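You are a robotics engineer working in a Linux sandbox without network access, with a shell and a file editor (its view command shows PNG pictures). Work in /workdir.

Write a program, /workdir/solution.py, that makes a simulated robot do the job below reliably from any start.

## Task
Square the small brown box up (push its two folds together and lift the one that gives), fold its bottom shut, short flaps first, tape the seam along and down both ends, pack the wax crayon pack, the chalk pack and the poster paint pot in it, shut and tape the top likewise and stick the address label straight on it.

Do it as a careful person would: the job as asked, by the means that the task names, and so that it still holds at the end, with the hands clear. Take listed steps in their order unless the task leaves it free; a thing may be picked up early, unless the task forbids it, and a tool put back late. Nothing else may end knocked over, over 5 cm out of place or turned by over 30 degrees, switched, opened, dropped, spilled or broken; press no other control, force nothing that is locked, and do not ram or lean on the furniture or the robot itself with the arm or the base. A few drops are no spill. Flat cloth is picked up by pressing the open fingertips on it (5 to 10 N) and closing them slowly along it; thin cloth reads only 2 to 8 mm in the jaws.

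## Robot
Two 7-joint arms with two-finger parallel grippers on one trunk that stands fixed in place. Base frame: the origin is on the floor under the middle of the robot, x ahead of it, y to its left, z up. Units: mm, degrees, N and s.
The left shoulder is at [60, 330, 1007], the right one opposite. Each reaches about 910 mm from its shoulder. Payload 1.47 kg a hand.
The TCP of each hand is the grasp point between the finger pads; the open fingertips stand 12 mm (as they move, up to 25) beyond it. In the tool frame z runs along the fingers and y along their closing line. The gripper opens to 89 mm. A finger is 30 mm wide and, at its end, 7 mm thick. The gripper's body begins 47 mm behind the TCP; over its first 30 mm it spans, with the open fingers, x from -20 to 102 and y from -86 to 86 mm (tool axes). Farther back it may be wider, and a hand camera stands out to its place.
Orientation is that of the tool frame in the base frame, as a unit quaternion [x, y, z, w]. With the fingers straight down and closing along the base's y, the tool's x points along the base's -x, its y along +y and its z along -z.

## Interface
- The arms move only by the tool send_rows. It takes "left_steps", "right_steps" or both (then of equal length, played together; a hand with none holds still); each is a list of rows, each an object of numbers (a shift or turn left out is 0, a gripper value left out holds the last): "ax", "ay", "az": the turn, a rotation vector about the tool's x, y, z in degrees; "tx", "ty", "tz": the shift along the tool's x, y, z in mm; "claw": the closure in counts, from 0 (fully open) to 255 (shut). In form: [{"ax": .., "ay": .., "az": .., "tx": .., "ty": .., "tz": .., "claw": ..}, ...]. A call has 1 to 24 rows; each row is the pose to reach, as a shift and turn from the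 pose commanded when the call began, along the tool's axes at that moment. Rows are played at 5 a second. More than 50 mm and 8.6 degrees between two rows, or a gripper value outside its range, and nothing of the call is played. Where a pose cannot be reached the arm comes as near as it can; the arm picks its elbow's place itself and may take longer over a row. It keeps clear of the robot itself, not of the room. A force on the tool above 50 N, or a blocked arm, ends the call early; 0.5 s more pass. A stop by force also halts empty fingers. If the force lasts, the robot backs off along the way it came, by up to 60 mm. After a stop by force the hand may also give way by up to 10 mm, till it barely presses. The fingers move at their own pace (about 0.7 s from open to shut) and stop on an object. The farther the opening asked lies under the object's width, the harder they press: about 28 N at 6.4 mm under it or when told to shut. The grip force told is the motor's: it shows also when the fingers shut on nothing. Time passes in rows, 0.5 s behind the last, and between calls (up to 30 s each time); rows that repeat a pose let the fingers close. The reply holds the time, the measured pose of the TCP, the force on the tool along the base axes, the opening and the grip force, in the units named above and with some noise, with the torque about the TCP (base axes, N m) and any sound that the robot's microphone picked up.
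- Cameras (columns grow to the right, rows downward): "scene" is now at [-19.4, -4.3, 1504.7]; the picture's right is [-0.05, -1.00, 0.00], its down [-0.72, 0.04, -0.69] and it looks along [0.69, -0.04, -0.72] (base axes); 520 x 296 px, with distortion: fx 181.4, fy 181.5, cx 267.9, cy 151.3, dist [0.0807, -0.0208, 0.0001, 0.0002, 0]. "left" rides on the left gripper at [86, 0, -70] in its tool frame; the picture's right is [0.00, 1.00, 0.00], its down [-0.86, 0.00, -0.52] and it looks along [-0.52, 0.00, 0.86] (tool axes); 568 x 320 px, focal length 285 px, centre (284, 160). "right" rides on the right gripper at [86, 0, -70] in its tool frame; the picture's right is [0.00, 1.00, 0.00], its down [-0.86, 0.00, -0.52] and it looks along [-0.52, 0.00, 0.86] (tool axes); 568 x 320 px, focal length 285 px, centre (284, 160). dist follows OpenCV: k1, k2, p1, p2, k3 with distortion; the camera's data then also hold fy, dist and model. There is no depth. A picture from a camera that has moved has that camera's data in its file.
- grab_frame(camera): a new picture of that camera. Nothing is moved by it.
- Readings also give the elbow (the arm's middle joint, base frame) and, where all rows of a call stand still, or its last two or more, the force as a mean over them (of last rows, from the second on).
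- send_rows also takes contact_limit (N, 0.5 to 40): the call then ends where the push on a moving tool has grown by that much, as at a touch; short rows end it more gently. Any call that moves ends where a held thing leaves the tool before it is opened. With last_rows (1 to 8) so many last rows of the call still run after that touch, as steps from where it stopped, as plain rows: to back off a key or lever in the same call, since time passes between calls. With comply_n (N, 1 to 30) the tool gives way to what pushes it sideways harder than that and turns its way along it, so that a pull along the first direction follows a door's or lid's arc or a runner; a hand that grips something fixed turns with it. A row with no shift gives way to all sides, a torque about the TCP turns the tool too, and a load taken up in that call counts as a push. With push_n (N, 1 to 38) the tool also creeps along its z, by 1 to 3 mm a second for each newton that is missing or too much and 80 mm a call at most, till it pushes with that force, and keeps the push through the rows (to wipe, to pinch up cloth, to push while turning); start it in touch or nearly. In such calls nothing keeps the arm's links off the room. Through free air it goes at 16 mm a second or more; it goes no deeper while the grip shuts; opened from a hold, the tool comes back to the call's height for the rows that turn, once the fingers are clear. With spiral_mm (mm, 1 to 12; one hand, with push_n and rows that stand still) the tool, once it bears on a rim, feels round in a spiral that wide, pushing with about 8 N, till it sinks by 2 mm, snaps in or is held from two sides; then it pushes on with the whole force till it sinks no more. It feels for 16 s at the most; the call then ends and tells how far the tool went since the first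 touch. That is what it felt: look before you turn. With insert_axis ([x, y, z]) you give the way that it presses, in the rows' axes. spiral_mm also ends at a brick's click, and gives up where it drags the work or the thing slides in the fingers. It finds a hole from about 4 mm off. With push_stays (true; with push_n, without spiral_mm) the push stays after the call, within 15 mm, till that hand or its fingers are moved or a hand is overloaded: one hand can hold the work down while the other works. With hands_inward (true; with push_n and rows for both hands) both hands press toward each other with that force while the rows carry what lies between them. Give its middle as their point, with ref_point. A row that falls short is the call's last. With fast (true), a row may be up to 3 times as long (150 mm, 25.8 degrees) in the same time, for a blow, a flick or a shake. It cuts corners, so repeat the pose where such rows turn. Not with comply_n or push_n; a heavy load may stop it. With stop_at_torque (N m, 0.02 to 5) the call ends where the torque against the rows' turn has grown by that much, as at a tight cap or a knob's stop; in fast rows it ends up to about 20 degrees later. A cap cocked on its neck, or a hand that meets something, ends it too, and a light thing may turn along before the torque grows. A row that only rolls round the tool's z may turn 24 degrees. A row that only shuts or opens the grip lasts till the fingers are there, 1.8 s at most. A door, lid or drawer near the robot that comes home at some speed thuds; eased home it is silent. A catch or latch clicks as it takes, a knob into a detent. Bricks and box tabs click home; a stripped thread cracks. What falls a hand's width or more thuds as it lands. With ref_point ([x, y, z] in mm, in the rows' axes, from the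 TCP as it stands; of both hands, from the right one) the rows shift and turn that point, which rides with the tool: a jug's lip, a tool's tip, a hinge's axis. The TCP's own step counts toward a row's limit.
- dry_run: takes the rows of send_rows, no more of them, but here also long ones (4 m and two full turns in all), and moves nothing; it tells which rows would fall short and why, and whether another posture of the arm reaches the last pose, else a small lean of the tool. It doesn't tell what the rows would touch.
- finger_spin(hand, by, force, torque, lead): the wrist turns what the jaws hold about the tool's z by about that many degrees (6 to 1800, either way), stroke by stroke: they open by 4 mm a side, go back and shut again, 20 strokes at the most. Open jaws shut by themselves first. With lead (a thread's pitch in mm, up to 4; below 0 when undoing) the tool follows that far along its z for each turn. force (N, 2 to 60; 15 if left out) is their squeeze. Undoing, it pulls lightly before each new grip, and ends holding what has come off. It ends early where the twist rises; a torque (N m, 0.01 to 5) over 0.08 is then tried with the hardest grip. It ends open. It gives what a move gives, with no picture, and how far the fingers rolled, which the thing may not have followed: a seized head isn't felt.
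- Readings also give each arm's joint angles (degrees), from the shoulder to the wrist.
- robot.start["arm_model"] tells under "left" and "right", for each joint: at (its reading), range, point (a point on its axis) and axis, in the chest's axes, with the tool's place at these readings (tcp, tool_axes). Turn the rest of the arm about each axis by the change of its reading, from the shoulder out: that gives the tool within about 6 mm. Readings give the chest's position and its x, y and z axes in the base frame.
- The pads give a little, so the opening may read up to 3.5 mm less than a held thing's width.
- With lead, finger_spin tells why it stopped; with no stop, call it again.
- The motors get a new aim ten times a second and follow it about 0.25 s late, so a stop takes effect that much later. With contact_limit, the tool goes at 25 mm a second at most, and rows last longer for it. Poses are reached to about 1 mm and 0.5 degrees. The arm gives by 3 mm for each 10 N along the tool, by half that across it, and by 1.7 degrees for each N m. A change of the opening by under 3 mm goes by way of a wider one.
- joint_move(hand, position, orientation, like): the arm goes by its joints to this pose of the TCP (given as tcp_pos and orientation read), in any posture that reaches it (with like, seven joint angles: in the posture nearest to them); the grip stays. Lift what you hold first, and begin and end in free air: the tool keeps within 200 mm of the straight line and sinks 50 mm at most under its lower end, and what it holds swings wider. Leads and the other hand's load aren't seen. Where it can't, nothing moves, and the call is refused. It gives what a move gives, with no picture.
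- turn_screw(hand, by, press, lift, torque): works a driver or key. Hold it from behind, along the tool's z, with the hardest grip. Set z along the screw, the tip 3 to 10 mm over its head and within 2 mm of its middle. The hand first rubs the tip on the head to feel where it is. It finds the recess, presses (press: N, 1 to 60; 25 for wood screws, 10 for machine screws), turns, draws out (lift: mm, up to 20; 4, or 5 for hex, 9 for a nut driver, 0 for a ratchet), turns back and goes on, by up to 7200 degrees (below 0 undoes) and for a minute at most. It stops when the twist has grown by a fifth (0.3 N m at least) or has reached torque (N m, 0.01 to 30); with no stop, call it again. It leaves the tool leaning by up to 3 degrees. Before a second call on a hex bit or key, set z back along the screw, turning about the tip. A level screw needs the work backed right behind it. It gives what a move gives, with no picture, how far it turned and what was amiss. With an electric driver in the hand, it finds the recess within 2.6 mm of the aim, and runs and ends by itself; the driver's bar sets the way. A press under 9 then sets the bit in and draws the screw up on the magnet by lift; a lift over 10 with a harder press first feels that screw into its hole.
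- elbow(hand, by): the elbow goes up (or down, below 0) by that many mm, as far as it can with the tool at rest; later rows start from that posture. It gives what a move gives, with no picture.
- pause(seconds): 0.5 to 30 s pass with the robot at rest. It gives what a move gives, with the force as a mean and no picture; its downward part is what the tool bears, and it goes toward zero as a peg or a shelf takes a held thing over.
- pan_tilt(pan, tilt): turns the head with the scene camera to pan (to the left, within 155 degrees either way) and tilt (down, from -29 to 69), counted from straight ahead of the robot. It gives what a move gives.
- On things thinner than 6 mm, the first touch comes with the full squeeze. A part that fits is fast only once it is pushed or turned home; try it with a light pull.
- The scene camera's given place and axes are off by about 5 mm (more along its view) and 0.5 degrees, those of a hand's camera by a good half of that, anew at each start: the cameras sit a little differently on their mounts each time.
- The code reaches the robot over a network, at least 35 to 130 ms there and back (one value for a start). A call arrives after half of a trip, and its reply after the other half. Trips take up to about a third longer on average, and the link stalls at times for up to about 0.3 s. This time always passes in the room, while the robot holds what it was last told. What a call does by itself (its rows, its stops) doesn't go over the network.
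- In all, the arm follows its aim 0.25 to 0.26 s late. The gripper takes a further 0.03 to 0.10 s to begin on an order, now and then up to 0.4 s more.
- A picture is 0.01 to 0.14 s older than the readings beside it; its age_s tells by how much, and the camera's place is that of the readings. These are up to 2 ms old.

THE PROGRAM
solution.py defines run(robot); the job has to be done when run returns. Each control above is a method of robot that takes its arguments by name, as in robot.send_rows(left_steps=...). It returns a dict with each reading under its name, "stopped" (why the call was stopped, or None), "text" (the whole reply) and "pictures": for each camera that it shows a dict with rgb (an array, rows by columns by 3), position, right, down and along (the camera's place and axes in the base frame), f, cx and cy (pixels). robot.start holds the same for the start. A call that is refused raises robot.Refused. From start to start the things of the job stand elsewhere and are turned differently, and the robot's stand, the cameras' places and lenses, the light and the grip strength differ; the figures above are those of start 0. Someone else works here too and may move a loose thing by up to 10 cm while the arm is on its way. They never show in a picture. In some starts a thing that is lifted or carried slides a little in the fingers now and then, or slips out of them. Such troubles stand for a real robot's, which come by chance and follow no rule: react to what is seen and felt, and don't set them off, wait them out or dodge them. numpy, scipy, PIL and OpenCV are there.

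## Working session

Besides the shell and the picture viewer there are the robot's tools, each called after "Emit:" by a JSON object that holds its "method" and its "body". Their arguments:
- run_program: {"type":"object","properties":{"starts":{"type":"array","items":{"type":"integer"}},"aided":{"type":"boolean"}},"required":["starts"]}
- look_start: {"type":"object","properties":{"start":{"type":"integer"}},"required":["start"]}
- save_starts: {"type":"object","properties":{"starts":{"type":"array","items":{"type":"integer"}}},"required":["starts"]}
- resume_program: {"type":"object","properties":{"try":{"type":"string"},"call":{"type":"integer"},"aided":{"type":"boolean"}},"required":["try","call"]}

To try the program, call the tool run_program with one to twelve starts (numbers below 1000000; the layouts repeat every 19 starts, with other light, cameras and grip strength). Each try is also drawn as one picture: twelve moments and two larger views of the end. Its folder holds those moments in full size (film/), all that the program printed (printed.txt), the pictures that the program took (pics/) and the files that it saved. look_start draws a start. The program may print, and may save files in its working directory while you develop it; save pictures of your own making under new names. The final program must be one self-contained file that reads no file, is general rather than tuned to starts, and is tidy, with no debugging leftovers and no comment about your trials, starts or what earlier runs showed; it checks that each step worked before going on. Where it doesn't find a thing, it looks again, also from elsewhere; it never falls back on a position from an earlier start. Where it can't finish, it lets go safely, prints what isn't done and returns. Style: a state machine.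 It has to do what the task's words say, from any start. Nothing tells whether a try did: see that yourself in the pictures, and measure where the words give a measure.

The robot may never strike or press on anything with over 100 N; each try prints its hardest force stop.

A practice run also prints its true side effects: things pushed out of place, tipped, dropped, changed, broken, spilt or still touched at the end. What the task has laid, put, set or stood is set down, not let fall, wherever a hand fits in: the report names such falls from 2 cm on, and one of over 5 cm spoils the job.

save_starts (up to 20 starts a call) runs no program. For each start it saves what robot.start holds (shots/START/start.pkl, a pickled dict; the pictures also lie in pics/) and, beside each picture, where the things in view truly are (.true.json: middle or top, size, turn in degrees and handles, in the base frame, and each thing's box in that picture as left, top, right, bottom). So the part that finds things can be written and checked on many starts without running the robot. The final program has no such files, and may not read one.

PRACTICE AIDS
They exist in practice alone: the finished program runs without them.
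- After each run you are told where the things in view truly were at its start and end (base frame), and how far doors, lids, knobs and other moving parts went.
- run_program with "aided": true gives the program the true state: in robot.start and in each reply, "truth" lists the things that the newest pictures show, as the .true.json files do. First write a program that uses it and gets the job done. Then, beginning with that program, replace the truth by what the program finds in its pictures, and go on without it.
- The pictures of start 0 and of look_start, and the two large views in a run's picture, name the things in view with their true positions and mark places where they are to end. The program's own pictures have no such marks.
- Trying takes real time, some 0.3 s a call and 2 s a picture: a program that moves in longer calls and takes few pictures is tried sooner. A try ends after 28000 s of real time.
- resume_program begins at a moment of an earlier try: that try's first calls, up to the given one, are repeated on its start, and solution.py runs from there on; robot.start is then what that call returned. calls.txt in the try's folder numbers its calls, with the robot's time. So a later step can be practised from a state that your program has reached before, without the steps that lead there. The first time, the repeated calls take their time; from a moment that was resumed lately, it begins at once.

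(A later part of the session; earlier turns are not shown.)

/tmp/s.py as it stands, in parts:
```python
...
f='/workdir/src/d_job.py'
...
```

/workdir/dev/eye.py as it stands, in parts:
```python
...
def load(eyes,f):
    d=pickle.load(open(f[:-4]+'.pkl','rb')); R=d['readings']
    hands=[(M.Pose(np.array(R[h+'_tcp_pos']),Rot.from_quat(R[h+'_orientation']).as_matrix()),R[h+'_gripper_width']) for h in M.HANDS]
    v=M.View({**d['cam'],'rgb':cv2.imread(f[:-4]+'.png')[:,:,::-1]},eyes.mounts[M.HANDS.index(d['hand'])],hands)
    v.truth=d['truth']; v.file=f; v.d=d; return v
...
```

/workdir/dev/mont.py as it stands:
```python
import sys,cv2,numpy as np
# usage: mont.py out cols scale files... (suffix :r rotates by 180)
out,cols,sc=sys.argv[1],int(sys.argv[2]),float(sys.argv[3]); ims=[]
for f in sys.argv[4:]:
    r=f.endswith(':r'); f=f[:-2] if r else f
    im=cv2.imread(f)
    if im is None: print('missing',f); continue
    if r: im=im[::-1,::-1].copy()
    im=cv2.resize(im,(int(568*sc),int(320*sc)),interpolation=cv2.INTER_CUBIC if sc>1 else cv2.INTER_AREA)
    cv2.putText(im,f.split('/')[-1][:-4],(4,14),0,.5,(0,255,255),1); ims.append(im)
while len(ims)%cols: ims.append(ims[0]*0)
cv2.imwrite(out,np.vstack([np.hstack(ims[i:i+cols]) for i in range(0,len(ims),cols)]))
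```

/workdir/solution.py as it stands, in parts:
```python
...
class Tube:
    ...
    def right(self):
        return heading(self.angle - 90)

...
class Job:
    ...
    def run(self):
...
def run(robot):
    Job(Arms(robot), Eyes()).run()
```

View /workdir/m.png

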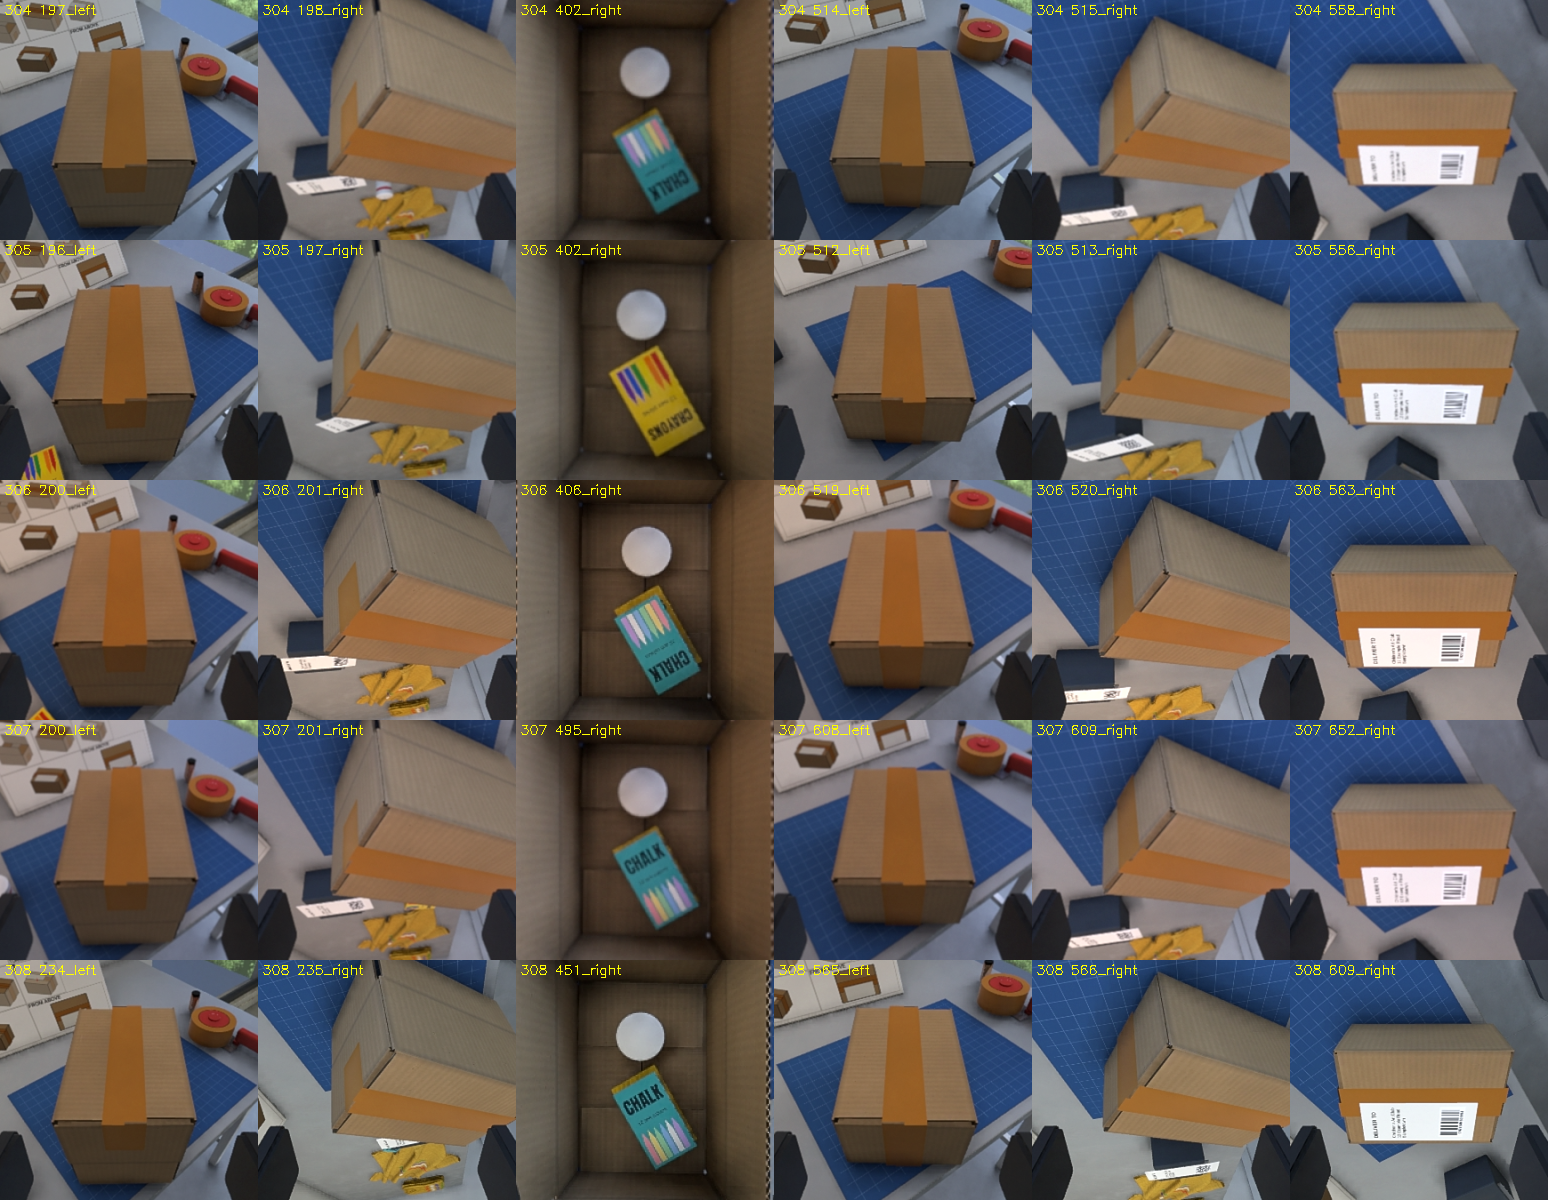

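View /workdir/m2.png

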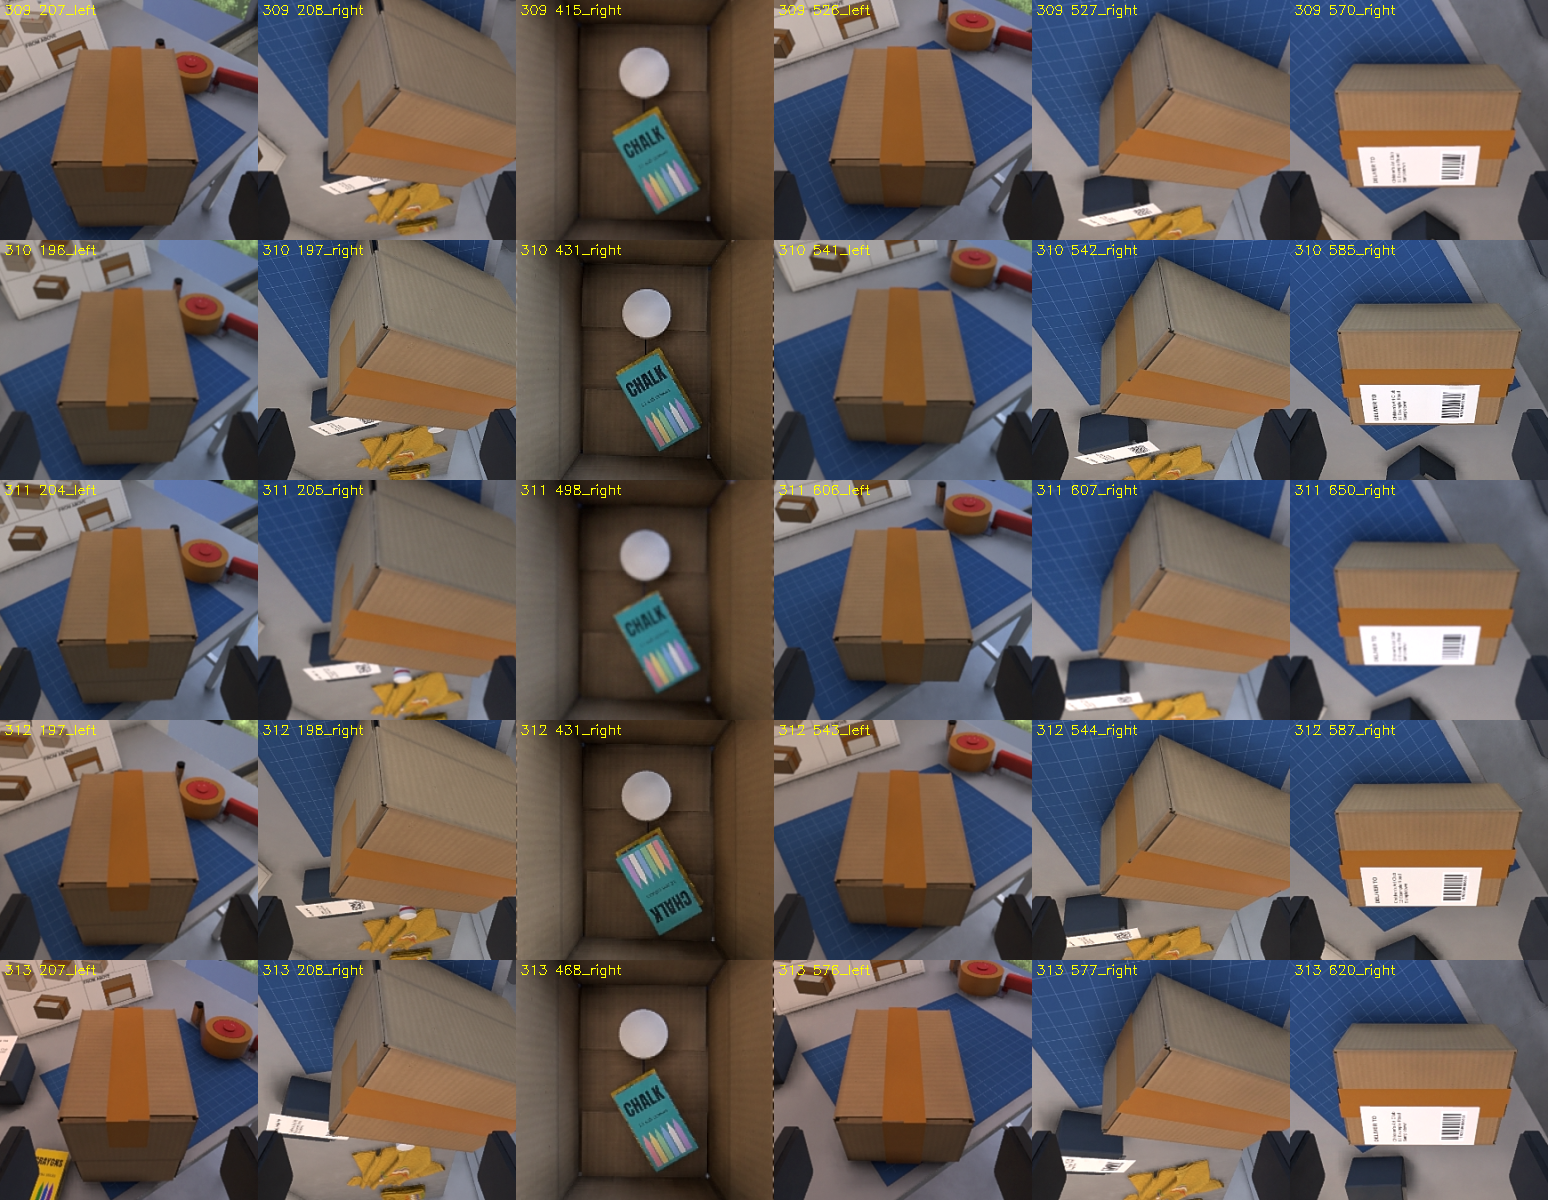

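```bash
cd /workdir && dev/py - <<'EOF'
import glob,json,subprocess
fs=[f for f in sorted(glob.glob('runs/086_start305/pics/*right.png')) if (c:=json.load(open(f[:-4]+'.json'))) and abs(c['position'][2]-1152)<6 and c['along'][2]<-.95]
print(fs); subprocess.run(['dev/py','dev/mont.py','m.png','3','0.7',*fs[-3:]])
EOF
cmp solution.py dev/solution_086.py && echo same
```

```text
['runs/086_start305/pics/014_right.png', 'runs/086_start305/pics/018_right.png', 'runs/086_start305/pics/271_right.png', 'runs/086_start305/pics/337_right.png', 'runs/086_start305/pics/402_right.png']
same
```

View /workdir/m.png

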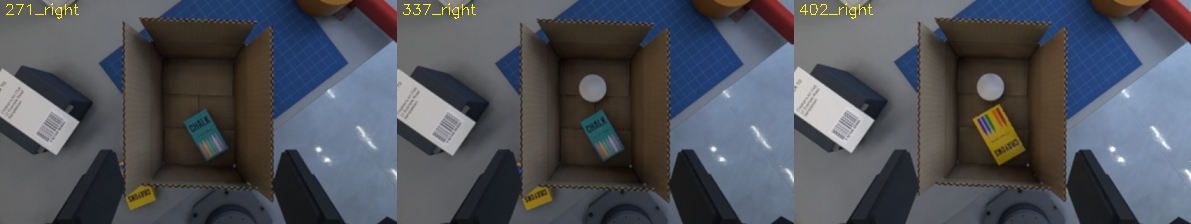

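Emit:
{"method": "run_program", "body": {"starts": [314,315,316,317,318,319,320,321,322,323]}}

```text
start 314: the program ran to its end; ended at 1182 s after 567 calls; force stops 0; side effects: none; picture: runs/087_start314/film.png
truly, at the start (base frame, mm): small brown box middle [673.0, -185.0, 734.0], turned -90.0 degrees; wax crayon pack middle [663.0, 132.0, 741.0], turned -177.0 degrees; small brown box inside top [628.0, -185.0, 810.0], turned -90.0 degrees; chalk pack middle [573.0, 219.0, 748.0], turned -21.0 degrees; poster paint pot middle [577.0, 93.0, 758.0], turned -10.0 degrees; address label middle [803.0, 40.0, 805.0], turned -90.0 degrees; small brown box back bottom flap middle [584.0, -335.0, 743.0], turned to 0.0 degrees (shut 90.0, open 0.0); small brown box front bottom flap middle [584.0, -185.0, 734.0], turned to 0.0 degrees (shut 90.0, open 0.0); small brown box left bottom flap middle [588.0, -150.0, 740.0], turned to 0.0 degrees (shut 90.0, open 0.0); small brown box back wall middle [673.0, -335.0, 743.0], turned to 178.0 degrees (shut 90.0, open 0.0); small brown box left wall middle [673.0, -150.0, 740.0], turned to 2.0 degrees (shut 90.0, open 0.0); small brown box back top flap middle [762.0, -335.0, 743.0], turned to 0.0 degrees (shut 90.0, open 0.0); small brown box left top flap middle [758.0, -150.0, 740.0], turned to 0.0 degrees (shut 90.0, open 0.0); small brown box front top flap middle [762.0, -185.0, 734.0], turned to 0.0 degrees (shut 90.0, open 0.0)
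truly, at the end (base frame, mm): small brown box middle [667.0, -161.0, 784.0], turned -35.0 degrees; address label middle [646.0, -195.0, 837.0], turned -125.0 degrees; label feeder middle [800.0, 40.0, 767.0], turned -89.0 degrees; small brown box back top flap middle [598.0, -254.0, 835.0], turned to 89.9 degrees (shut 90.0, open 0.0); small brown box back wall middle [576.0, -285.0, 784.0], turned to 88.7 degrees (shut 90.0, open 0.0); small brown box left top flap middle [561.0, -182.0, 831.0], turned to 90.0 degrees (shut 90.0, open 0.0); small brown box front top flap middle [645.0, -192.0, 835.0], turned to 90.3 degrees (shut 90.0, open 0.0); small brown box left wall middle [530.0, -159.0, 784.0], turned to 91.3 degrees (shut 90.0, open 0.0); red tape gun middle [707.0, -552.0, 759.0], turned 10.0 degrees; small brown box right wall middle [713.0, -287.0, 784.0], turned to 91.3 degrees (shut 90.0, open 0.0)
truly, parts that move: small brown box back bottom flap turns from 90 (shut) to 0 (open) degrees: 0 at the start, -1.9 to 90.3 on the way, 90 at the end; small brown box front bottom flap turns from 90 (shut) to 0 (open) degrees: 0 at the start, 0 to 90.3 on the way, 90 at the end; small brown box left bottom flap turns from 90 (shut) to 0 (open) degrees: 0 at the start, 0 to 97.9 on the way, 89.7 at the end; small brown box back wall turns from 90 (shut) to 0 (open) degrees: 178 at the start, 47.5 to 178 on the way, 88.7 at the end; small brown box left wall turns from 90 (shut) to 0 (open) degrees: 2 at the start, 2 to 132.5 on the way, 91.3 at the end; small brown box back top flap turns from 90 (shut) to 0 (open) degrees: 0 at the start, -22.4 to 90.3 on the way, 89.9 at the end; small brown box left top flap turns from 90 (shut) to 0 (open) degrees: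 0 at the start, 0 to 97.1 on the way, 90 at the end; small brown box front top flap turns from 90 (shut) to 0 (open) degrees: 0 at the start, -27.5 to 90.3 on the way, 90.3 at the end
fetch: the chalk pack is no longer where it was

start 315: the program ran to its end; ended at 1046 s after 478 calls; force stops 0; side effects: none; picture: runs/087_start315/film.png
truly, at the start (base frame, mm): small brown box middle [630.0, -286.0, 734.0], turned -90.0 degrees; wax crayon pack middle [596.0, -9.0, 741.0], turned -16.0 degrees; small brown box inside top [585.0, -286.0, 810.0], turned -90.0 degrees; chalk pack middle [814.0, 188.0, 748.0], turned 86.0 degrees; poster paint pot middle [598.0, 111.0, 758.0], turned 116.0 degrees; address label middle [784.0, 44.0, 805.0], turned -103.0 degrees; small brown box back bottom flap middle [541.0, -436.0, 743.0], turned to 0.0 degrees (shut 90.0, open 0.0); small brown box front bottom flap middle [541.0, -286.0, 734.0], turned to 0.0 degrees (shut 90.0, open 0.0); small brown box left bottom flap middle [545.0, -251.0, 740.0], turned to 0.0 degrees (shut 90.0, open 0.0); small brown box back wall middle [630.0, -436.0, 743.0], turned to 178.0 degrees (shut 90.0, open 0.0); small brown box left wall middle [630.0, -251.0, 740.0], turned to 2.0 degrees (shut 90.0, open 0.0); small brown box back top flap middle [719.0, -436.0, 743.0], turned to 0.0 degrees (shut 90.0, open 0.0); small brown box front top flap middle [719.0, -286.0, 734.0], turned to 0.0 degrees (shut 90.0, open 0.0); small brown box left top flap middle [715.0, -251.0, 740.0], turned to 0.0 degrees (shut 90.0, open 0.0); red tape gun middle [710.0, -622.0, 759.0], turned 6.0 degrees
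truly, at the end (base frame, mm): small brown box middle [672.0, -183.0, 784.0], turned -34.0 degrees; address label middle [653.0, -217.0, 837.0], turned -124.0 degrees; label feeder middle [783.0, 44.0, 767.0], turned -103.0 degrees; small brown box back top flap middle [601.0, -275.0, 835.0], turned to 89.9 degrees (shut 90.0, open 0.0); small brown box back wall middle [580.0, -306.0, 784.0], turned to 87.6 degrees (shut 90.0, open 0.0); small brown box left top flap middle [564.0, -204.0, 831.0], turned to 89.9 degrees (shut 90.0, open 0.0); small brown box front top flap middle [651.0, -215.0, 835.0], turned to 90.3 degrees (shut 90.0, open 0.0); small brown box left wall middle [534.0, -181.0, 784.0], turned to 92.4 degrees (shut 90.0, open 0.0); red tape gun middle [704.0, -621.0, 759.0], turned 6.0 degrees; small yellow t-shirt middle [731.0, 510.0, 737.0]
truly, parts that move: small brown box back bottom flap turns from 90 (shut) to 0 (open) degrees: 0 at the start, -2 to 90.3 on the way, 90 at the end; small brown box front bottom flap turns from 90 (shut) to 0 (open) degrees: 0 at the start, 0 to 90.3 on the way, 90 at the end; small brown box left bottom flap turns from 90 (shut) to 0 (open) degrees: 0 at the start, 0 to 99.3 on the way, 89.7 at the end; small brown box back wall turns from 90 (shut) to 0 (open) degrees: 178 at the start, 47.4 to 178 on the way, 87.6 at the end; small brown box left wall turns from 90 (shut) to 0 (open) degrees: 2 at the start, 2 to 132.6 on the way, 92.4 at the end; small brown box back top flap turns from 90 (shut) to 0 (open) degrees: 0 at the start, -24.9 to 90.3 on the way, 89.9 at the end; small brown box front top flap turns from 90 (shut) to 0 (open) degrees: 0 at the start, -26.3 to 90.3 on the way, 90.3 at the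 end; small brown box left top flap turns from 90 (shut) to 0 (open) degrees: 0 at the start, 0 to 99.5 on the way, 89.9 at the end

start 316: the program ran to its end; ended at 1045 s after 497 calls; force stops 0; side effects: none; picture: runs/087_start316/film.png
truly, at the start (base frame, mm): small brown box middle [660.0, -141.0, 734.0], turned -93.0 degrees; wax crayon pack middle [598.0, 72.0, 741.0], turned -107.0 degrees; small brown box inside top [616.0, -139.0, 810.0], turned -93.0 degrees; chalk pack middle [630.0, 157.0, 748.0], turned -91.0 degrees; poster paint pot middle [747.0, 219.0, 758.0], turned 57.0 degrees; address label middle [774.0, 92.0, 805.0], turned -84.0 degrees; small brown box back bottom flap middle [564.0, -286.0, 743.0], turned to 0.0 degrees (shut 90.0, open 0.0); small brown box back wall middle [652.0, -291.0, 743.0], turned to 178.0 degrees (shut 90.0, open 0.0); small brown box front bottom flap middle [571.0, -137.0, 734.0], turned to 0.0 degrees (shut 90.0, open 0.0); small brown box left bottom flap middle [577.0, -102.0, 740.0], turned to 0.0 degrees (shut 90.0, open 0.0); small brown box back top flap middle [741.0, -296.0, 743.0], turned to 0.0 degrees (shut 90.0, open 0.0); small brown box left wall middle [662.0, -106.0, 740.0], turned to 2.0 degrees (shut 90.0, open 0.0); small brown box front top flap middle [749.0, -146.0, 734.0], turned to 0.0 degrees (shut 90.0, open 0.0); small brown box left top flap middle [747.0, -111.0, 740.0], turned to 0.0 degrees (shut 90.0, open 0.0); red tape gun middle [706.0, -477.0, 759.0], turned 11.0 degrees
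truly, at the end (base frame, mm): small brown box middle [667.0, -120.0, 784.0], turned -35.0 degrees; address label middle [649.0, -153.0, 837.0], turned -124.0 degrees; label feeder middle [772.0, 93.0, 767.0], turned -84.0 degrees; small brown box left top flap middle [560.0, -141.0, 831.0], turned to 89.9 degrees (shut 90.0, open 0.0); small brown box front top flap middle [645.0, -152.0, 835.0], turned to 90.3 degrees (shut 90.0, open 0.0); small brown box left wall middle [529.0, -118.0, 784.0], turned to 91.6 degrees (shut 90.0, open 0.0); small brown box back top flap middle [597.0, -213.0, 835.0], turned to 89.9 degrees (shut 90.0, open 0.0); small brown box back wall middle [576.0, -244.0, 784.0], turned to 88.4 degrees (shut 90.0, open 0.0); red tape gun middle [695.0, -474.0, 759.0], turned 12.0 degrees
truly, parts that move: small brown box back bottom flap turns from 90 (shut) to 0 (open) degrees: 0 at the start, -2 to 90.3 on the way, 90 at the end; small brown box back wall turns from 90 (shut) to 0 (open) degrees: 178 at the start, 46.9 to 178 on the way, 88.4 at the end; small brown box front bottom flap turns from 90 (shut) to 0 (open) degrees: 0 at the start, -1.5 to 90.3 on the way, 90 at the end; small brown box left bottom flap turns from 90 (shut) to 0 (open) degrees: 0 at the start, 0 to 98.2 on the way, 89.7 at the end; small brown box back top flap turns from 90 (shut) to 0 (open) degrees: 0 at the start, -25.6 to 90.3 on the way, 89.9 at the end; small brown box left wall turns from 90 (shut) to 0 (open) degrees: 2 at the start, 2 to 133.1 on the way, 91.6 at the end; small brown box front top flap turns from 90 (shut) to 0 (open) degrees: 0 at the start, -27.2 to 90.3 on the way, 90.3 at the end; small brown box left top flap turns from 90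 (shut) to 0 (open) degrees: 0 at the start, 0 to 98.3 on the way, 89.9 at the end

start 317: the program ran to its end; ended at 1164 s after 543 calls; force stops 0; side effects: none; picture: runs/087_start317/film.png
truly, at the start (base frame, mm): small brown box middle [660.0, -202.0, 734.0], turned -88.0 degrees; wax crayon pack middle [671.0, -2.0, 741.0], turned 104.0 degrees; small brown box inside top [615.0, -203.0, 810.0], turned -88.0 degrees; chalk pack middle [711.0, 86.0, 748.0], turned -102.0 degrees; poster paint pot middle [874.0, 241.0, 758.0], turned -100.0 degrees; address label middle [845.0, 47.0, 805.0], turned -102.0 degrees; small brown box front bottom flap middle [571.0, -205.0, 734.0], turned to 0.0 degrees (shut 90.0, open 0.0); small brown box left bottom flap middle [574.0, -170.0, 740.0], turned to 0.0 degrees (shut 90.0, open 0.0); small brown box back bottom flap middle [577.0, -355.0, 743.0], turned to 0.0 degrees (shut 90.0, open 0.0); small brown box left wall middle [659.0, -167.0, 740.0], turned to 2.0 degrees (shut 90.0, open 0.0); small brown box back wall middle [666.0, -351.0, 743.0], turned to 178.0 degrees (shut 90.0, open 0.0)
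truly, at the end (base frame, mm): small brown box middle [696.0, -162.0, 784.0], turned -33.0 degrees; address label middle [680.0, -198.0, 837.0], turned -123.0 degrees; label feeder middle [846.0, 47.0, 767.0], turned -102.0 degrees; small brown box back top flap middle [631.0, -258.0, 835.0], turned to 89.9 degrees (shut 90.0, open 0.0); small brown box back wall middle [610.0, -290.0, 784.0], turned to 89.0 degrees (shut 90.0, open 0.0); small brown box left top flap middle [591.0, -186.0, 831.0], turned to 89.9 degrees (shut 90.0, open 0.0); small brown box left wall middle [559.0, -165.0, 784.0], turned to 91.0 degrees (shut 90.0, open 0.0); small brown box front top flap middle [675.0, -194.0, 835.0], turned to 90.3 degrees (shut 90.0, open 0.0); red tape gun middle [732.0, -537.0, 759.0], turned 9.0 degrees; small brown box right wall middle [747.0, -287.0, 784.0], turned to 91.0 degrees (shut 90.0, open 0.0); small brown box front bottom flap middle [675.0, -194.0, 734.0], turned to 90.0 degrees (shut 90.0, open 0.0)
truly, parts that move: small brown box front bottom flap turns from 90 (shut) to 0 (open) degrees: 0 at the start, 0 to 90.3 on the way, 90 at the end; small brown box left bottom flap turns from 90 (shut) to 0 (open) degrees: 0 at the start, 0 to 98.5 on the way, 89.7 at the end; small brown box back bottom flap turns from 90 (shut) to 0 (open) degrees: 0 at the start, -2 to 90.3 on the way, 90 at the end; small brown box left wall turns from 90 (shut) to 0 (open) degrees: 2 at the start, 2 to 132.3 on the way, 91 at the end; small brown box back wall turns from 90 (shut) to 0 (open) degrees: 178 at the start, 47.7 to 178 on the way, 89 at the end; small brown box back top flap turns from 90 (shut) to 0 (open) degrees: 0 at the start, -27.8 to 90.3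 on the way, 89.9 at the end; small brown box front top flap turns from 90 (shut) to 0 (open) degrees: 0 at the start, -24 to 90.3 on the way, 90.3 at the end; small brown box left top flap turns from 90 (shut) to 0 (open) degrees: 0 at the start, 0 to 96.8 on the way, 89.9 at the end

start 318: the program ran to its end; ended at 1268 s after 620 calls; force stops 0; side effects: none; picture: runs/087_start318/film.png
truly, at the start (base frame, mm): small brown box middle [608.0, -261.0, 734.0], turned -81.0 degrees; wax crayon pack middle [569.0, -52.0, 741.0], turned 108.0 degrees; small brown box inside top [564.0, -268.0, 810.0], turned -81.0 degrees; chalk pack middle [553.0, 38.0, 748.0], turned 103.0 degrees; poster paint pot middle [732.0, 137.0, 758.0], turned 39.0 degrees; address label middle [711.0, -1.0, 805.0], turned -94.0 degrees; small brown box left bottom flap middle [518.0, -240.0, 740.0], turned to 0.0 degrees (shut 90.0, open 0.0); small brown box front bottom flap middle [520.0, -275.0, 734.0], turned to 0.0 degrees (shut 90.0, open 0.0); small brown box left wall middle [602.0, -226.0, 740.0], turned to 2.0 degrees (shut 90.0, open 0.0); small brown box back bottom flap middle [545.0, -423.0, 743.0], turned to 0.0 degrees (shut 90.0, open 0.0); small brown box back wall middle [632.0, -409.0, 743.0], turned to 178.0 degrees (shut 90.0, open 0.0); label feeder middle [712.0, -1.0, 767.0], turned -94.0 degrees; small brown box left top flap middle [686.0, -212.0, 740.0], turned to 0.0 degrees (shut 90.0, open 0.0); small brown box front top flap middle [696.0, -246.0, 734.0], turned to 0.0 degrees (shut 90.0, open 0.0); small brown box back top flap middle [720.0, -394.0, 743.0], turned to 0.0 degrees (shut 90.0, open 0.0)
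truly, at the end (base frame, mm): small brown box middle [665.0, -181.0, 784.0], turned -35.0 degrees; address label middle [644.0, -215.0, 837.0], turned -125.0 degrees; label feeder middle [711.0, -1.0, 767.0], turned -93.0 degrees; small brown box back top flap middle [597.0, -274.0, 835.0], turned to 89.9 degrees (shut 90.0, open 0.0); small brown box back wall middle [575.0, -306.0, 784.0], turned to 89.2 degrees (shut 90.0, open 0.0); small brown box left top flap middle [560.0, -202.0, 831.0], turned to 89.9 degrees (shut 90.0, open 0.0); small brown box front top flap middle [643.0, -212.0, 835.0], turned to 90.3 degrees (shut 90.0, open 0.0); small brown box left wall middle [528.0, -179.0, 784.0], turned to 90.8 degrees (shut 90.0, open 0.0); red tape gun middle [692.0, -608.0, 759.0], turned 0.0 degrees; small yellow t-shirt middle [731.0, 510.0, 737.0]
truly, parts that move: small brown box left bottom flap turns from 90 (shut) to 0 (open) degrees: 0 at the start, 0 to 99.7 on the way, 89.7 at the end; small brown box front bottom flap turns from 90 (shut) to 0 (open) degrees: 0 at the start, 0 to 90.3 on the way, 90 at the end; small brown box left wall turns from 90 (shut) to 0 (open) degrees: 2 at the start, 2 to 132.8 on the way, 90.8 at the end; small brown box back bottom flap turns from 90 (shut) to 0 (open) degrees: 0 at the start, -1.9 to 90.3 on the way, 90 at the end; small brown box back wall turns from 90 (shut) to 0 (open) degrees: 178 at the start, 47.2 to 178 on the way, 89.2 at the end; small brown box left top flap turns from 90 (shut) to 0 (open) degrees: 0 at the start, 0 to 98.9 on the way, 89.9 at the end; small brown box front top flap turns from 90 (shut) to 0 (open) degrees: 0 at the start, -27.7 to 90.3 on the way, 90.3 at the end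; small brown box back top flap turns from 90 (shut) to 0 (open) degrees: 0 at the start, -24.2 to 90.3 on the way, 89.9 at the end
fetch: the poster paint pot is no longer where it was
fetch: the left hand lost its load
take_gun: the fingers came down on the gun
take_gun: the fingers came down on the gun

start 319: the program ran to its end; ended at 1164 s after 534 calls; force stops 0; side effects: none; picture: runs/087_start319/film.png
truly, at the start (base frame, mm): small brown box middle [661.0, -113.0, 734.0], turned -86.0 degrees; wax crayon pack middle [584.0, 279.0, 741.0], turned -85.0 degrees; small brown box inside top [616.0, -116.0, 810.0], turned -86.0 degrees; chalk pack middle [609.0, 133.0, 748.0], turned 157.0 degrees; poster paint pot middle [708.0, 299.0, 758.0], turned -108.0 degrees; address label middle [796.0, 143.0, 805.0], turned -79.0 degrees; small brown box left bottom flap middle [574.0, -83.0, 740.0], turned to 0.0 degrees (shut 90.0, open 0.0); small brown box front bottom flap middle [572.0, -119.0, 734.0], turned to 0.0 degrees (shut 90.0, open 0.0); small brown box back bottom flap middle [582.0, -268.0, 743.0], turned to 0.0 degrees (shut 90.0, open 0.0); small brown box left wall middle [659.0, -78.0, 740.0], turned to 2.0 degrees (shut 90.0, open 0.0); small brown box back wall middle [670.0, -263.0, 743.0], turned to 178.0 degrees (shut 90.0, open 0.0); small brown box left top flap middle [743.0, -73.0, 740.0], turned to 0.0 degrees (shut 90.0, open 0.0); small brown box front top flap middle [750.0, -107.0, 734.0], turned to 0.0 degrees (shut 90.0, open 0.0); small brown box back top flap middle [759.0, -257.0, 743.0], turned to 0.0 degrees (shut 90.0, open 0.0)
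truly, at the end (base frame, mm): small brown box middle [665.0, -121.0, 784.0], turned -35.0 degrees; address label middle [650.0, -152.0, 838.0], turned -125.0 degrees; label feeder middle [796.0, 143.0, 767.0], turned -79.0 degrees; small brown box left top flap middle [558.0, -141.0, 831.0], turned to 89.9 degrees (shut 90.0, open 0.0); small brown box front top flap middle [643.0, -152.0, 835.0], turned to 90.3 degrees (shut 90.0, open 0.0); small brown box left wall middle [527.0, -118.0, 784.0], turned to 91.7 degrees (shut 90.0, open 0.0); small brown box back top flap middle [595.0, -213.0, 835.0], turned to 89.9 degrees (shut 90.0, open 0.0); small brown box back wall middle [573.0, -244.0, 784.0], turned to 88.3 degrees (shut 90.0, open 0.0); red tape gun middle [740.0, -448.0, 759.0], turned 14.0 degrees
truly, parts that move: small brown box left bottom flap turns from 90 (shut) to 0 (open) degrees: 0 at the start, 0 to 99 on the way, 89.7 at the end; small brown box front bottom flap turns from 90 (shut) to 0 (open) degrees: 0 at the start, 0 to 90.3 on the way, 90 at the end; small brown box back bottom flap turns from 90 (shut) to 0 (open) degrees: 0 at the start, -2.1 to 90.3 on the way, 90 at the end; small brown box left wall turns from 90 (shut) to 0 (open) degrees: 2 at the start, 2 to 132.1 on the way, 91.7 at the end; small brown box back wall turns from 90 (shut) to 0 (open) degrees: 178 at the start, 47.9 to 178 on the way, 88.3 at the end; small brown box left top flap turns from 90 (shut) to 0 (open) degrees: 0 at the start, 0 to 97.9 on the way, 89.9 at the end; small brown box front top flap turns from 90 (shut) to 0 (open) degrees: 0 at the start, -26.2 to 90.3 on the way, 90.3 at the end; small brown box back top flap turns from 90 (shut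) to 0 (open) degrees: 0 at the start, -25.6 to 90.3 on the way, 89.9 at the end

start 320: the program ran to its end; ended at 1120 s after 527 calls; force stops 0; side effects: none; picture: runs/087_start320/film.png
truly, at the start (base frame, mm): small brown box middle [673.0, -185.0, 734.0], turned -90.0 degrees; wax crayon pack middle [598.0, 2.0, 741.0], turned -87.0 degrees; small brown box inside top [628.0, -185.0, 810.0], turned -90.0 degrees; chalk pack middle [593.0, 90.0, 748.0], turned -94.0 degrees; poster paint pot middle [687.0, 173.0, 758.0], turned -54.0 degrees; address label middle [803.0, 40.0, 805.0], turned -90.0 degrees; small brown box left bottom flap middle [588.0, -150.0, 740.0], turned to 0.0 degrees (shut 90.0, open 0.0); small brown box front bottom flap middle [584.0, -185.0, 734.0], turned to 0.0 degrees (shut 90.0, open 0.0); small brown box back bottom flap middle [584.0, -335.0, 743.0], turned to 0.0 degrees (shut 90.0, open 0.0); small brown box left wall middle [673.0, -150.0, 740.0], turned to 2.0 degrees (shut 90.0, open 0.0); small brown box back wall middle [673.0, -335.0, 743.0], turned to 178.0 degrees (shut 90.0, open 0.0); small brown box left top flap middle [758.0, -150.0, 740.0], turned to 0.0 degrees (shut 90.0, open 0.0); small brown box front top flap middle [762.0, -185.0, 734.0], turned to 0.0 degrees (shut 90.0, open 0.0)
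truly, at the end (base frame, mm): small brown box middle [666.0, -165.0, 784.0], turned -34.0 degrees; address label middle [647.0, -198.0, 837.0], turned -124.0 degrees; label feeder middle [802.0, 40.0, 767.0], turned -90.0 degrees; small brown box back top flap middle [596.0, -256.0, 835.0], turned to 89.9 degrees (shut 90.0, open 0.0); small brown box back wall middle [574.0, -288.0, 784.0], turned to 87.7 degrees (shut 90.0, open 0.0); small brown box left top flap middle [558.0, -186.0, 831.0], turned to 90.0 degrees (shut 90.0, open 0.0); small brown box front top flap middle [645.0, -196.0, 835.0], turned to 90.3 degrees (shut 90.0, open 0.0); small brown box left wall middle [528.0, -163.0, 784.0], turned to 92.3 degrees (shut 90.0, open 0.0); red tape gun middle [708.0, -553.0, 759.0], turned 10.0 degrees; small brown box right wall middle [713.0, -289.0, 784.0], turned to 92.3 degrees (shut 90.0, open 0.0)
truly, parts that move: small brown box left bottom flap turns from 90 (shut) to 0 (open) degrees: 0 at the start, 0 to 97.8 on the way, 89.7 at the end; small brown box front bottom flap turns from 90 (shut) to 0 (open) degrees: 0 at the start, 0 to 90.3 on the way, 90 at the end; small brown box back bottom flap turns from 90 (shut) to 0 (open) degrees: 0 at the start, -1.9 to 90.3 on the way, 90 at the end; small brown box left wall turns from 90 (shut) to 0 (open) degrees: 2 at the start, 2 to 132.6 on the way, 92.3 at the end; small brown box back wall turns from 90 (shut) to 0 (open) degrees: 178 at the start, 47.4 to 178 on the way, 87.7 at the end; small brown box left top flap turns from 90 (shut) to 0 (open) degrees: 0 at the start, 0 to 99.1 on the way, 90 at the end; small brown box front top flap turns from 90 (shut) to 0 (open) degrees: 0 at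 the start, -27.2 to 90.3 on the way, 90.3 at the end; small brown box back top flap turns from 90 (shut) to 0 (open) degrees: 0 at the start, -25.1 to 90.3 on the way, 89.9 at the end
fetch: the wax crayon pack is no longer where it was

start 321: the program ran to its end; ended at 1053 s after 494 calls; force stops 0; side effects: none; picture: runs/087_start321/film.png
truly, at the start (base frame, mm): small brown box middle [617.0, -324.0, 734.0], turned -89.0 degrees; wax crayon pack middle [626.0, -102.0, 741.0], turned -88.0 degrees; small brown box inside top [572.0, -325.0, 810.0], turned -89.0 degrees; chalk pack middle [595.0, -4.0, 748.0], turned 179.0 degrees; poster paint pot middle [692.0, 191.0, 758.0], turned -85.0 degrees; address label middle [843.0, -54.0, 805.0], turned -101.0 degrees; small brown box front bottom flap middle [528.0, -326.0, 734.0], turned to 0.0 degrees (shut 90.0, open 0.0); small brown box left bottom flap middle [531.0, -291.0, 740.0], turned to 0.0 degrees (shut 90.0, open 0.0); small brown box back bottom flap middle [532.0, -476.0, 743.0], turned to 0.0 degrees (shut 90.0, open 0.0); small brown box left wall middle [616.0, -289.0, 740.0], turned to 2.0 degrees (shut 90.0, open 0.0); small brown box back wall middle [620.0, -474.0, 743.0], turned to 178.0 degrees (shut 90.0, open 0.0); small brown box left top flap middle [701.0, -287.0, 740.0], turned to 0.0 degrees (shut 90.0, open 0.0); small brown box front top flap middle [706.0, -322.0, 734.0], turned to 0.0 degrees (shut 90.0, open 0.0); small brown box back top flap middle [709.0, -472.0, 743.0], turned to 0.0 degrees (shut 90.0, open 0.0)
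truly, at the end (base frame, mm): small brown box middle [666.0, -212.0, 784.0], turned -34.0 degrees; address label middle [645.0, -245.0, 837.0], turned -124.0 degrees; small brown box back top flap middle [597.0, -305.0, 835.0], turned to 89.9 degrees (shut 90.0, open 0.0); small brown box back wall middle [576.0, -336.0, 784.0], turned to 88.5 degrees (shut 90.0, open 0.0); small brown box left top flap middle [559.0, -233.0, 831.0], turned to 89.9 degrees (shut 90.0, open 0.0); small brown box front top flap middle [644.0, -243.0, 835.0], turned to 90.2 degrees (shut 90.0, open 0.0); label feeder middle [843.0, -54.0, 767.0], turned -101.0 degrees; small brown box left wall middle [528.0, -211.0, 784.0], turned to 91.5 degrees (shut 90.0, open 0.0); small yellow t-shirt middle [731.0, 460.0, 737.0]; small brown box right wall middle [713.0, -337.0, 784.0], turned to 91.5 degrees (shut 90.0, open 0.0); red tape gun middle [697.0, -665.0, 759.0], turned 10.0 degrees
truly, parts that move: small brown box front bottom flap turns from 90 (shut) to 0 (open) degrees: 0 at the start, 0 to 90.3 on the way, 90 at the end; small brown box left bottom flap turns from 90 (shut) to 0 (open) degrees: 0 at the start, 0 to 99.4 on the way, 89.7 at the end; small brown box back bottom flap turns from 90 (shut) to 0 (open) degrees: 0 at the start, -2 to 90.3 on the way, 90 at the end; small brown box left wall turns from 90 (shut) to 0 (open) degrees: 2 at the start, 2 to 132.2 on the way, 91.5 at the end; small brown box back wall turns from 90 (shut) to 0 (open) degrees: 178 at the start, 47.8 to 178 on the way, 88.5 at the end; small brown box left top flap turns from 90 (shut) to 0 (open) degrees: 0 at the start, 0 to 98.6 on the way, 89.9 at the end; small brown box front top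 flap turns from 90 (shut) to 0 (open) degrees: 0 at the start, -25.7 to 90.3 on the way, 90.2 at the end; small brown box back top flap turns from 90 (shut) to 0 (open) degrees: 0 at the start, -26.6 to 90.3 on the way, 89.9 at the end

start 322: the program ran to its end; ended at 1138 s after 534 calls; force stops 0; side effects: none; picture: runs/087_start322/film.png
truly, at the start (base frame, mm): small brown box middle [656.0, -223.0, 734.0], turned -94.0 degrees; wax crayon pack middle [641.0, 18.0, 741.0], turned 108.0 degrees; small brown box inside top [611.0, -220.0, 810.0], turned -94.0 degrees; chalk pack middle [621.0, 142.0, 748.0], turned 13.0 degrees; poster paint pot middle [755.0, 158.0, 758.0], turned 174.0 degrees; address label middle [819.0, 34.0, 805.0], turned -110.0 degrees; small brown box back bottom flap middle [556.0, -366.0, 743.0], turned to 0.0 degrees (shut 90.0, open 0.0); small brown box front bottom flap middle [567.0, -217.0, 734.0], turned to 0.0 degrees (shut 90.0, open 0.0); small brown box left bottom flap middle [573.0, -182.0, 740.0], turned to 0.0 degrees (shut 90.0, open 0.0); label feeder middle [820.0, 33.0, 767.0], turned -110.0 degrees; small brown box left wall middle [658.0, -188.0, 740.0], turned to 2.0 degrees (shut 90.0, open 0.0); small brown box back wall middle [645.0, -372.0, 743.0], turned to 178.0 degrees (shut 90.0, open 0.0)
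truly, at the end (base frame, mm): small brown box middle [658.0, -153.0, 784.0], turned -34.0 degrees; address label middle [643.0, -187.0, 837.0], turned -125.0 degrees; label feeder middle [818.0, 34.0, 767.0], turned -110.0 degrees; small brown box back top flap middle [592.0, -248.0, 835.0], turned to 89.9 degrees (shut 90.0, open 0.0); small brown box back wall middle [571.0, -280.0, 784.0], turned to 89.5 degrees (shut 90.0, open 0.0); small brown box left top flap middle [553.0, -176.0, 831.0], turned to 89.9 degrees (shut 90.0, open 0.0); small brown box front top flap middle [637.0, -184.0, 835.0], turned to 90.3 degrees (shut 90.0, open 0.0); small brown box left wall middle [522.0, -154.0, 784.0], turned to 90.5 degrees (shut 90.0, open 0.0); red tape gun middle [696.0, -579.0, 759.0], turned 9.0 degrees; small brown box right wall middle [707.0, -279.0, 784.0], turned to 90.5 degrees (shut 90.0, open 0.0); small brown box front bottom flap middle [637.0, -184.0, 734.0], turned to 90.0 degrees (shut 90.0, open 0.0)
truly, parts that move: small brown box back bottom flap turns from 90 (shut) to 0 (open) degrees: 0 at the start, -2.1 to 90.3 on the way, 90 at the end; small brown box front bottom flap turns from 90 (shut) to 0 (open) degrees: 0 at the start, 0 to 90.3 on the way, 90 at the end; small brown box left bottom flap turns from 90 (shut) to 0 (open) degrees: 0 at the start, 0 to 99.8 on the way, 89.7 at the end; small brown box left wall turns from 90 (shut) to 0 (open) degrees: 2 at the start, 2 to 132.4 on the way, 90.5 at the end; small brown box back wall turns from 90 (shut) to 0 (open) degrees: 178 at the start, 47.6 to 178 on the way, 89.5 at the end; small brown box back top flap turns from 90 (shut) to 0 (open) degrees: 0 at the start, -24.7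 to 90.3 on the way, 89.9 at the end; small brown box front top flap turns from 90 (shut) to 0 (open) degrees: 0 at the start, -26.5 to 90.3 on the way, 90.3 at the end; small brown box left top flap turns from 90 (shut) to 0 (open) degrees: 0 at the start, 0 to 97.9 on the way, 89.9 at the end

start 323: the program ran to its end; ended at 1055 s after 513 calls; force stops 0; side effects: none; picture: runs/087_start323/film.png
truly, at the start (base frame, mm): small brown box middle [693.0, -188.0, 734.0], turned -94.0 degrees; wax crayon pack middle [578.0, 16.0, 741.0], turned -89.0 degrees; small brown box inside top [649.0, -185.0, 810.0], turned -94.0 degrees; chalk pack middle [627.0, 155.0, 748.0], turned 70.0 degrees; poster paint pot middle [742.0, 216.0, 758.0], turned -159.0 degrees; address label middle [848.0, 35.0, 805.0], turned -92.0 degrees; small brown box front bottom flap middle [605.0, -181.0, 734.0], turned to 0.0 degrees (shut 90.0, open 0.0); small brown box left bottom flap middle [611.0, -147.0, 740.0], turned to 0.0 degrees (shut 90.0, open 0.0); small brown box back bottom flap middle [593.0, -331.0, 743.0], turned to 0.0 degrees (shut 90.0, open 0.0); small brown box left wall middle [696.0, -153.0, 740.0], turned to 2.0 degrees (shut 90.0, open 0.0); small brown box back wall middle [682.0, -338.0, 743.0], turned to 178.0 degrees (shut 90.0, open 0.0)
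truly, at the end (base frame, mm): small brown box middle [681.0, -178.0, 784.0], turned -37.0 degrees; poster paint pot middle [703.0, 266.0, 754.0], turned 170.0 degrees; address label middle [848.0, 35.0, 805.0], turned -92.0 degrees; small brown box back top flap middle [586.0, -304.0, 873.0], turned to -7.2 degrees (shut 90.0, open 0.0); small brown box back wall middle [589.0, -300.0, 784.0], turned to 89.7 degrees (shut 90.0, open 0.0); small brown box right top flap middle [725.0, -306.0, 869.0], turned to -0.0 degrees (shut 90.0, open 0.0); small brown box left top flap middle [555.0, -179.0, 868.0], turned to 17.6 degrees (shut 90.0, open 0.0); red tape gun middle [680.0, -530.0, 759.0], turned 6.0 degrees; small brown box right wall middle [725.0, -306.0, 784.0], turned to 90.3 degrees (shut 90.0, open 0.0); small brown box front top flap middle [685.0, -172.0, 873.0], turned to -10.0 degrees (shut 90.0, open 0.0); small brown box back bottom flap middle [612.0, -270.0, 734.0], turned to 90.1 degrees (shut 90.0, open 0.0); small yellow t-shirt middle [731.0, 560.0, 737.0]; small brown box left wall middle [545.0, -172.0, 784.0], turned to 90.3 degrees (shut 90.0, open 0.0); small brown box right bottom flap middle [695.0, -283.0, 738.0], turned to 89.8 degrees (shut 90.0, open 0.0)
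truly, parts that move: small brown box front bottom flap turns from 90 (shut) to 0 (open) degrees: 0 at the start, 0 to 90.3 on the way, 90.1 at the end; small brown box left bottom flap turns from 90 (shut) to 0 (open) degrees: 0 at the start, 0 to 96.9 on the way, 89.8 at the end; small brown box back bottom flap turns from 90 (shut) to 0 (open) degrees: 0 at the start, -2 to 90.3 on the way, 90.1 at the end; small brown box left wall turns from 90 (shut) to 0 (open) degrees: 2 at the start, 2 to 132.7 on the way, 90.3 at the end; small brown box back wall turns from 90 (shut) to 0 (open) degrees: 178 at the start, 47.3 to 178 on the way, 89.7 at the end; small brown box back top flap turns from 90 (shut) to 0 (open) degrees: 0 at the start, -21.8 to 3.5 on the way, -7.2 at the end; small brown box front top flap turns from 90 (shut) to 0 (open) degrees: 0 at the start, -27.6 to 1.3 on the way, -10 at the end; small brown box left top flap turns from 90 (shut) to 0 (open) degrees: 0 at the start, 0 to 37 on the way, 17.6 at the end
take_gun: the gun slid in the fingers
fetch: the right hand lost its load
set_down: the left hand lost its load
fetch: the poster paint pot is no longer where it was
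fetch: the poster paint pot is no longer where it was
fetch: the poster paint pot is no longer where it was
fetch: the poster paint pot is no longer where it was
fetch: the poster paint pot is no longer where it was
Not done: pack the poster paint pot; shut and tape the top; stick the label on
```

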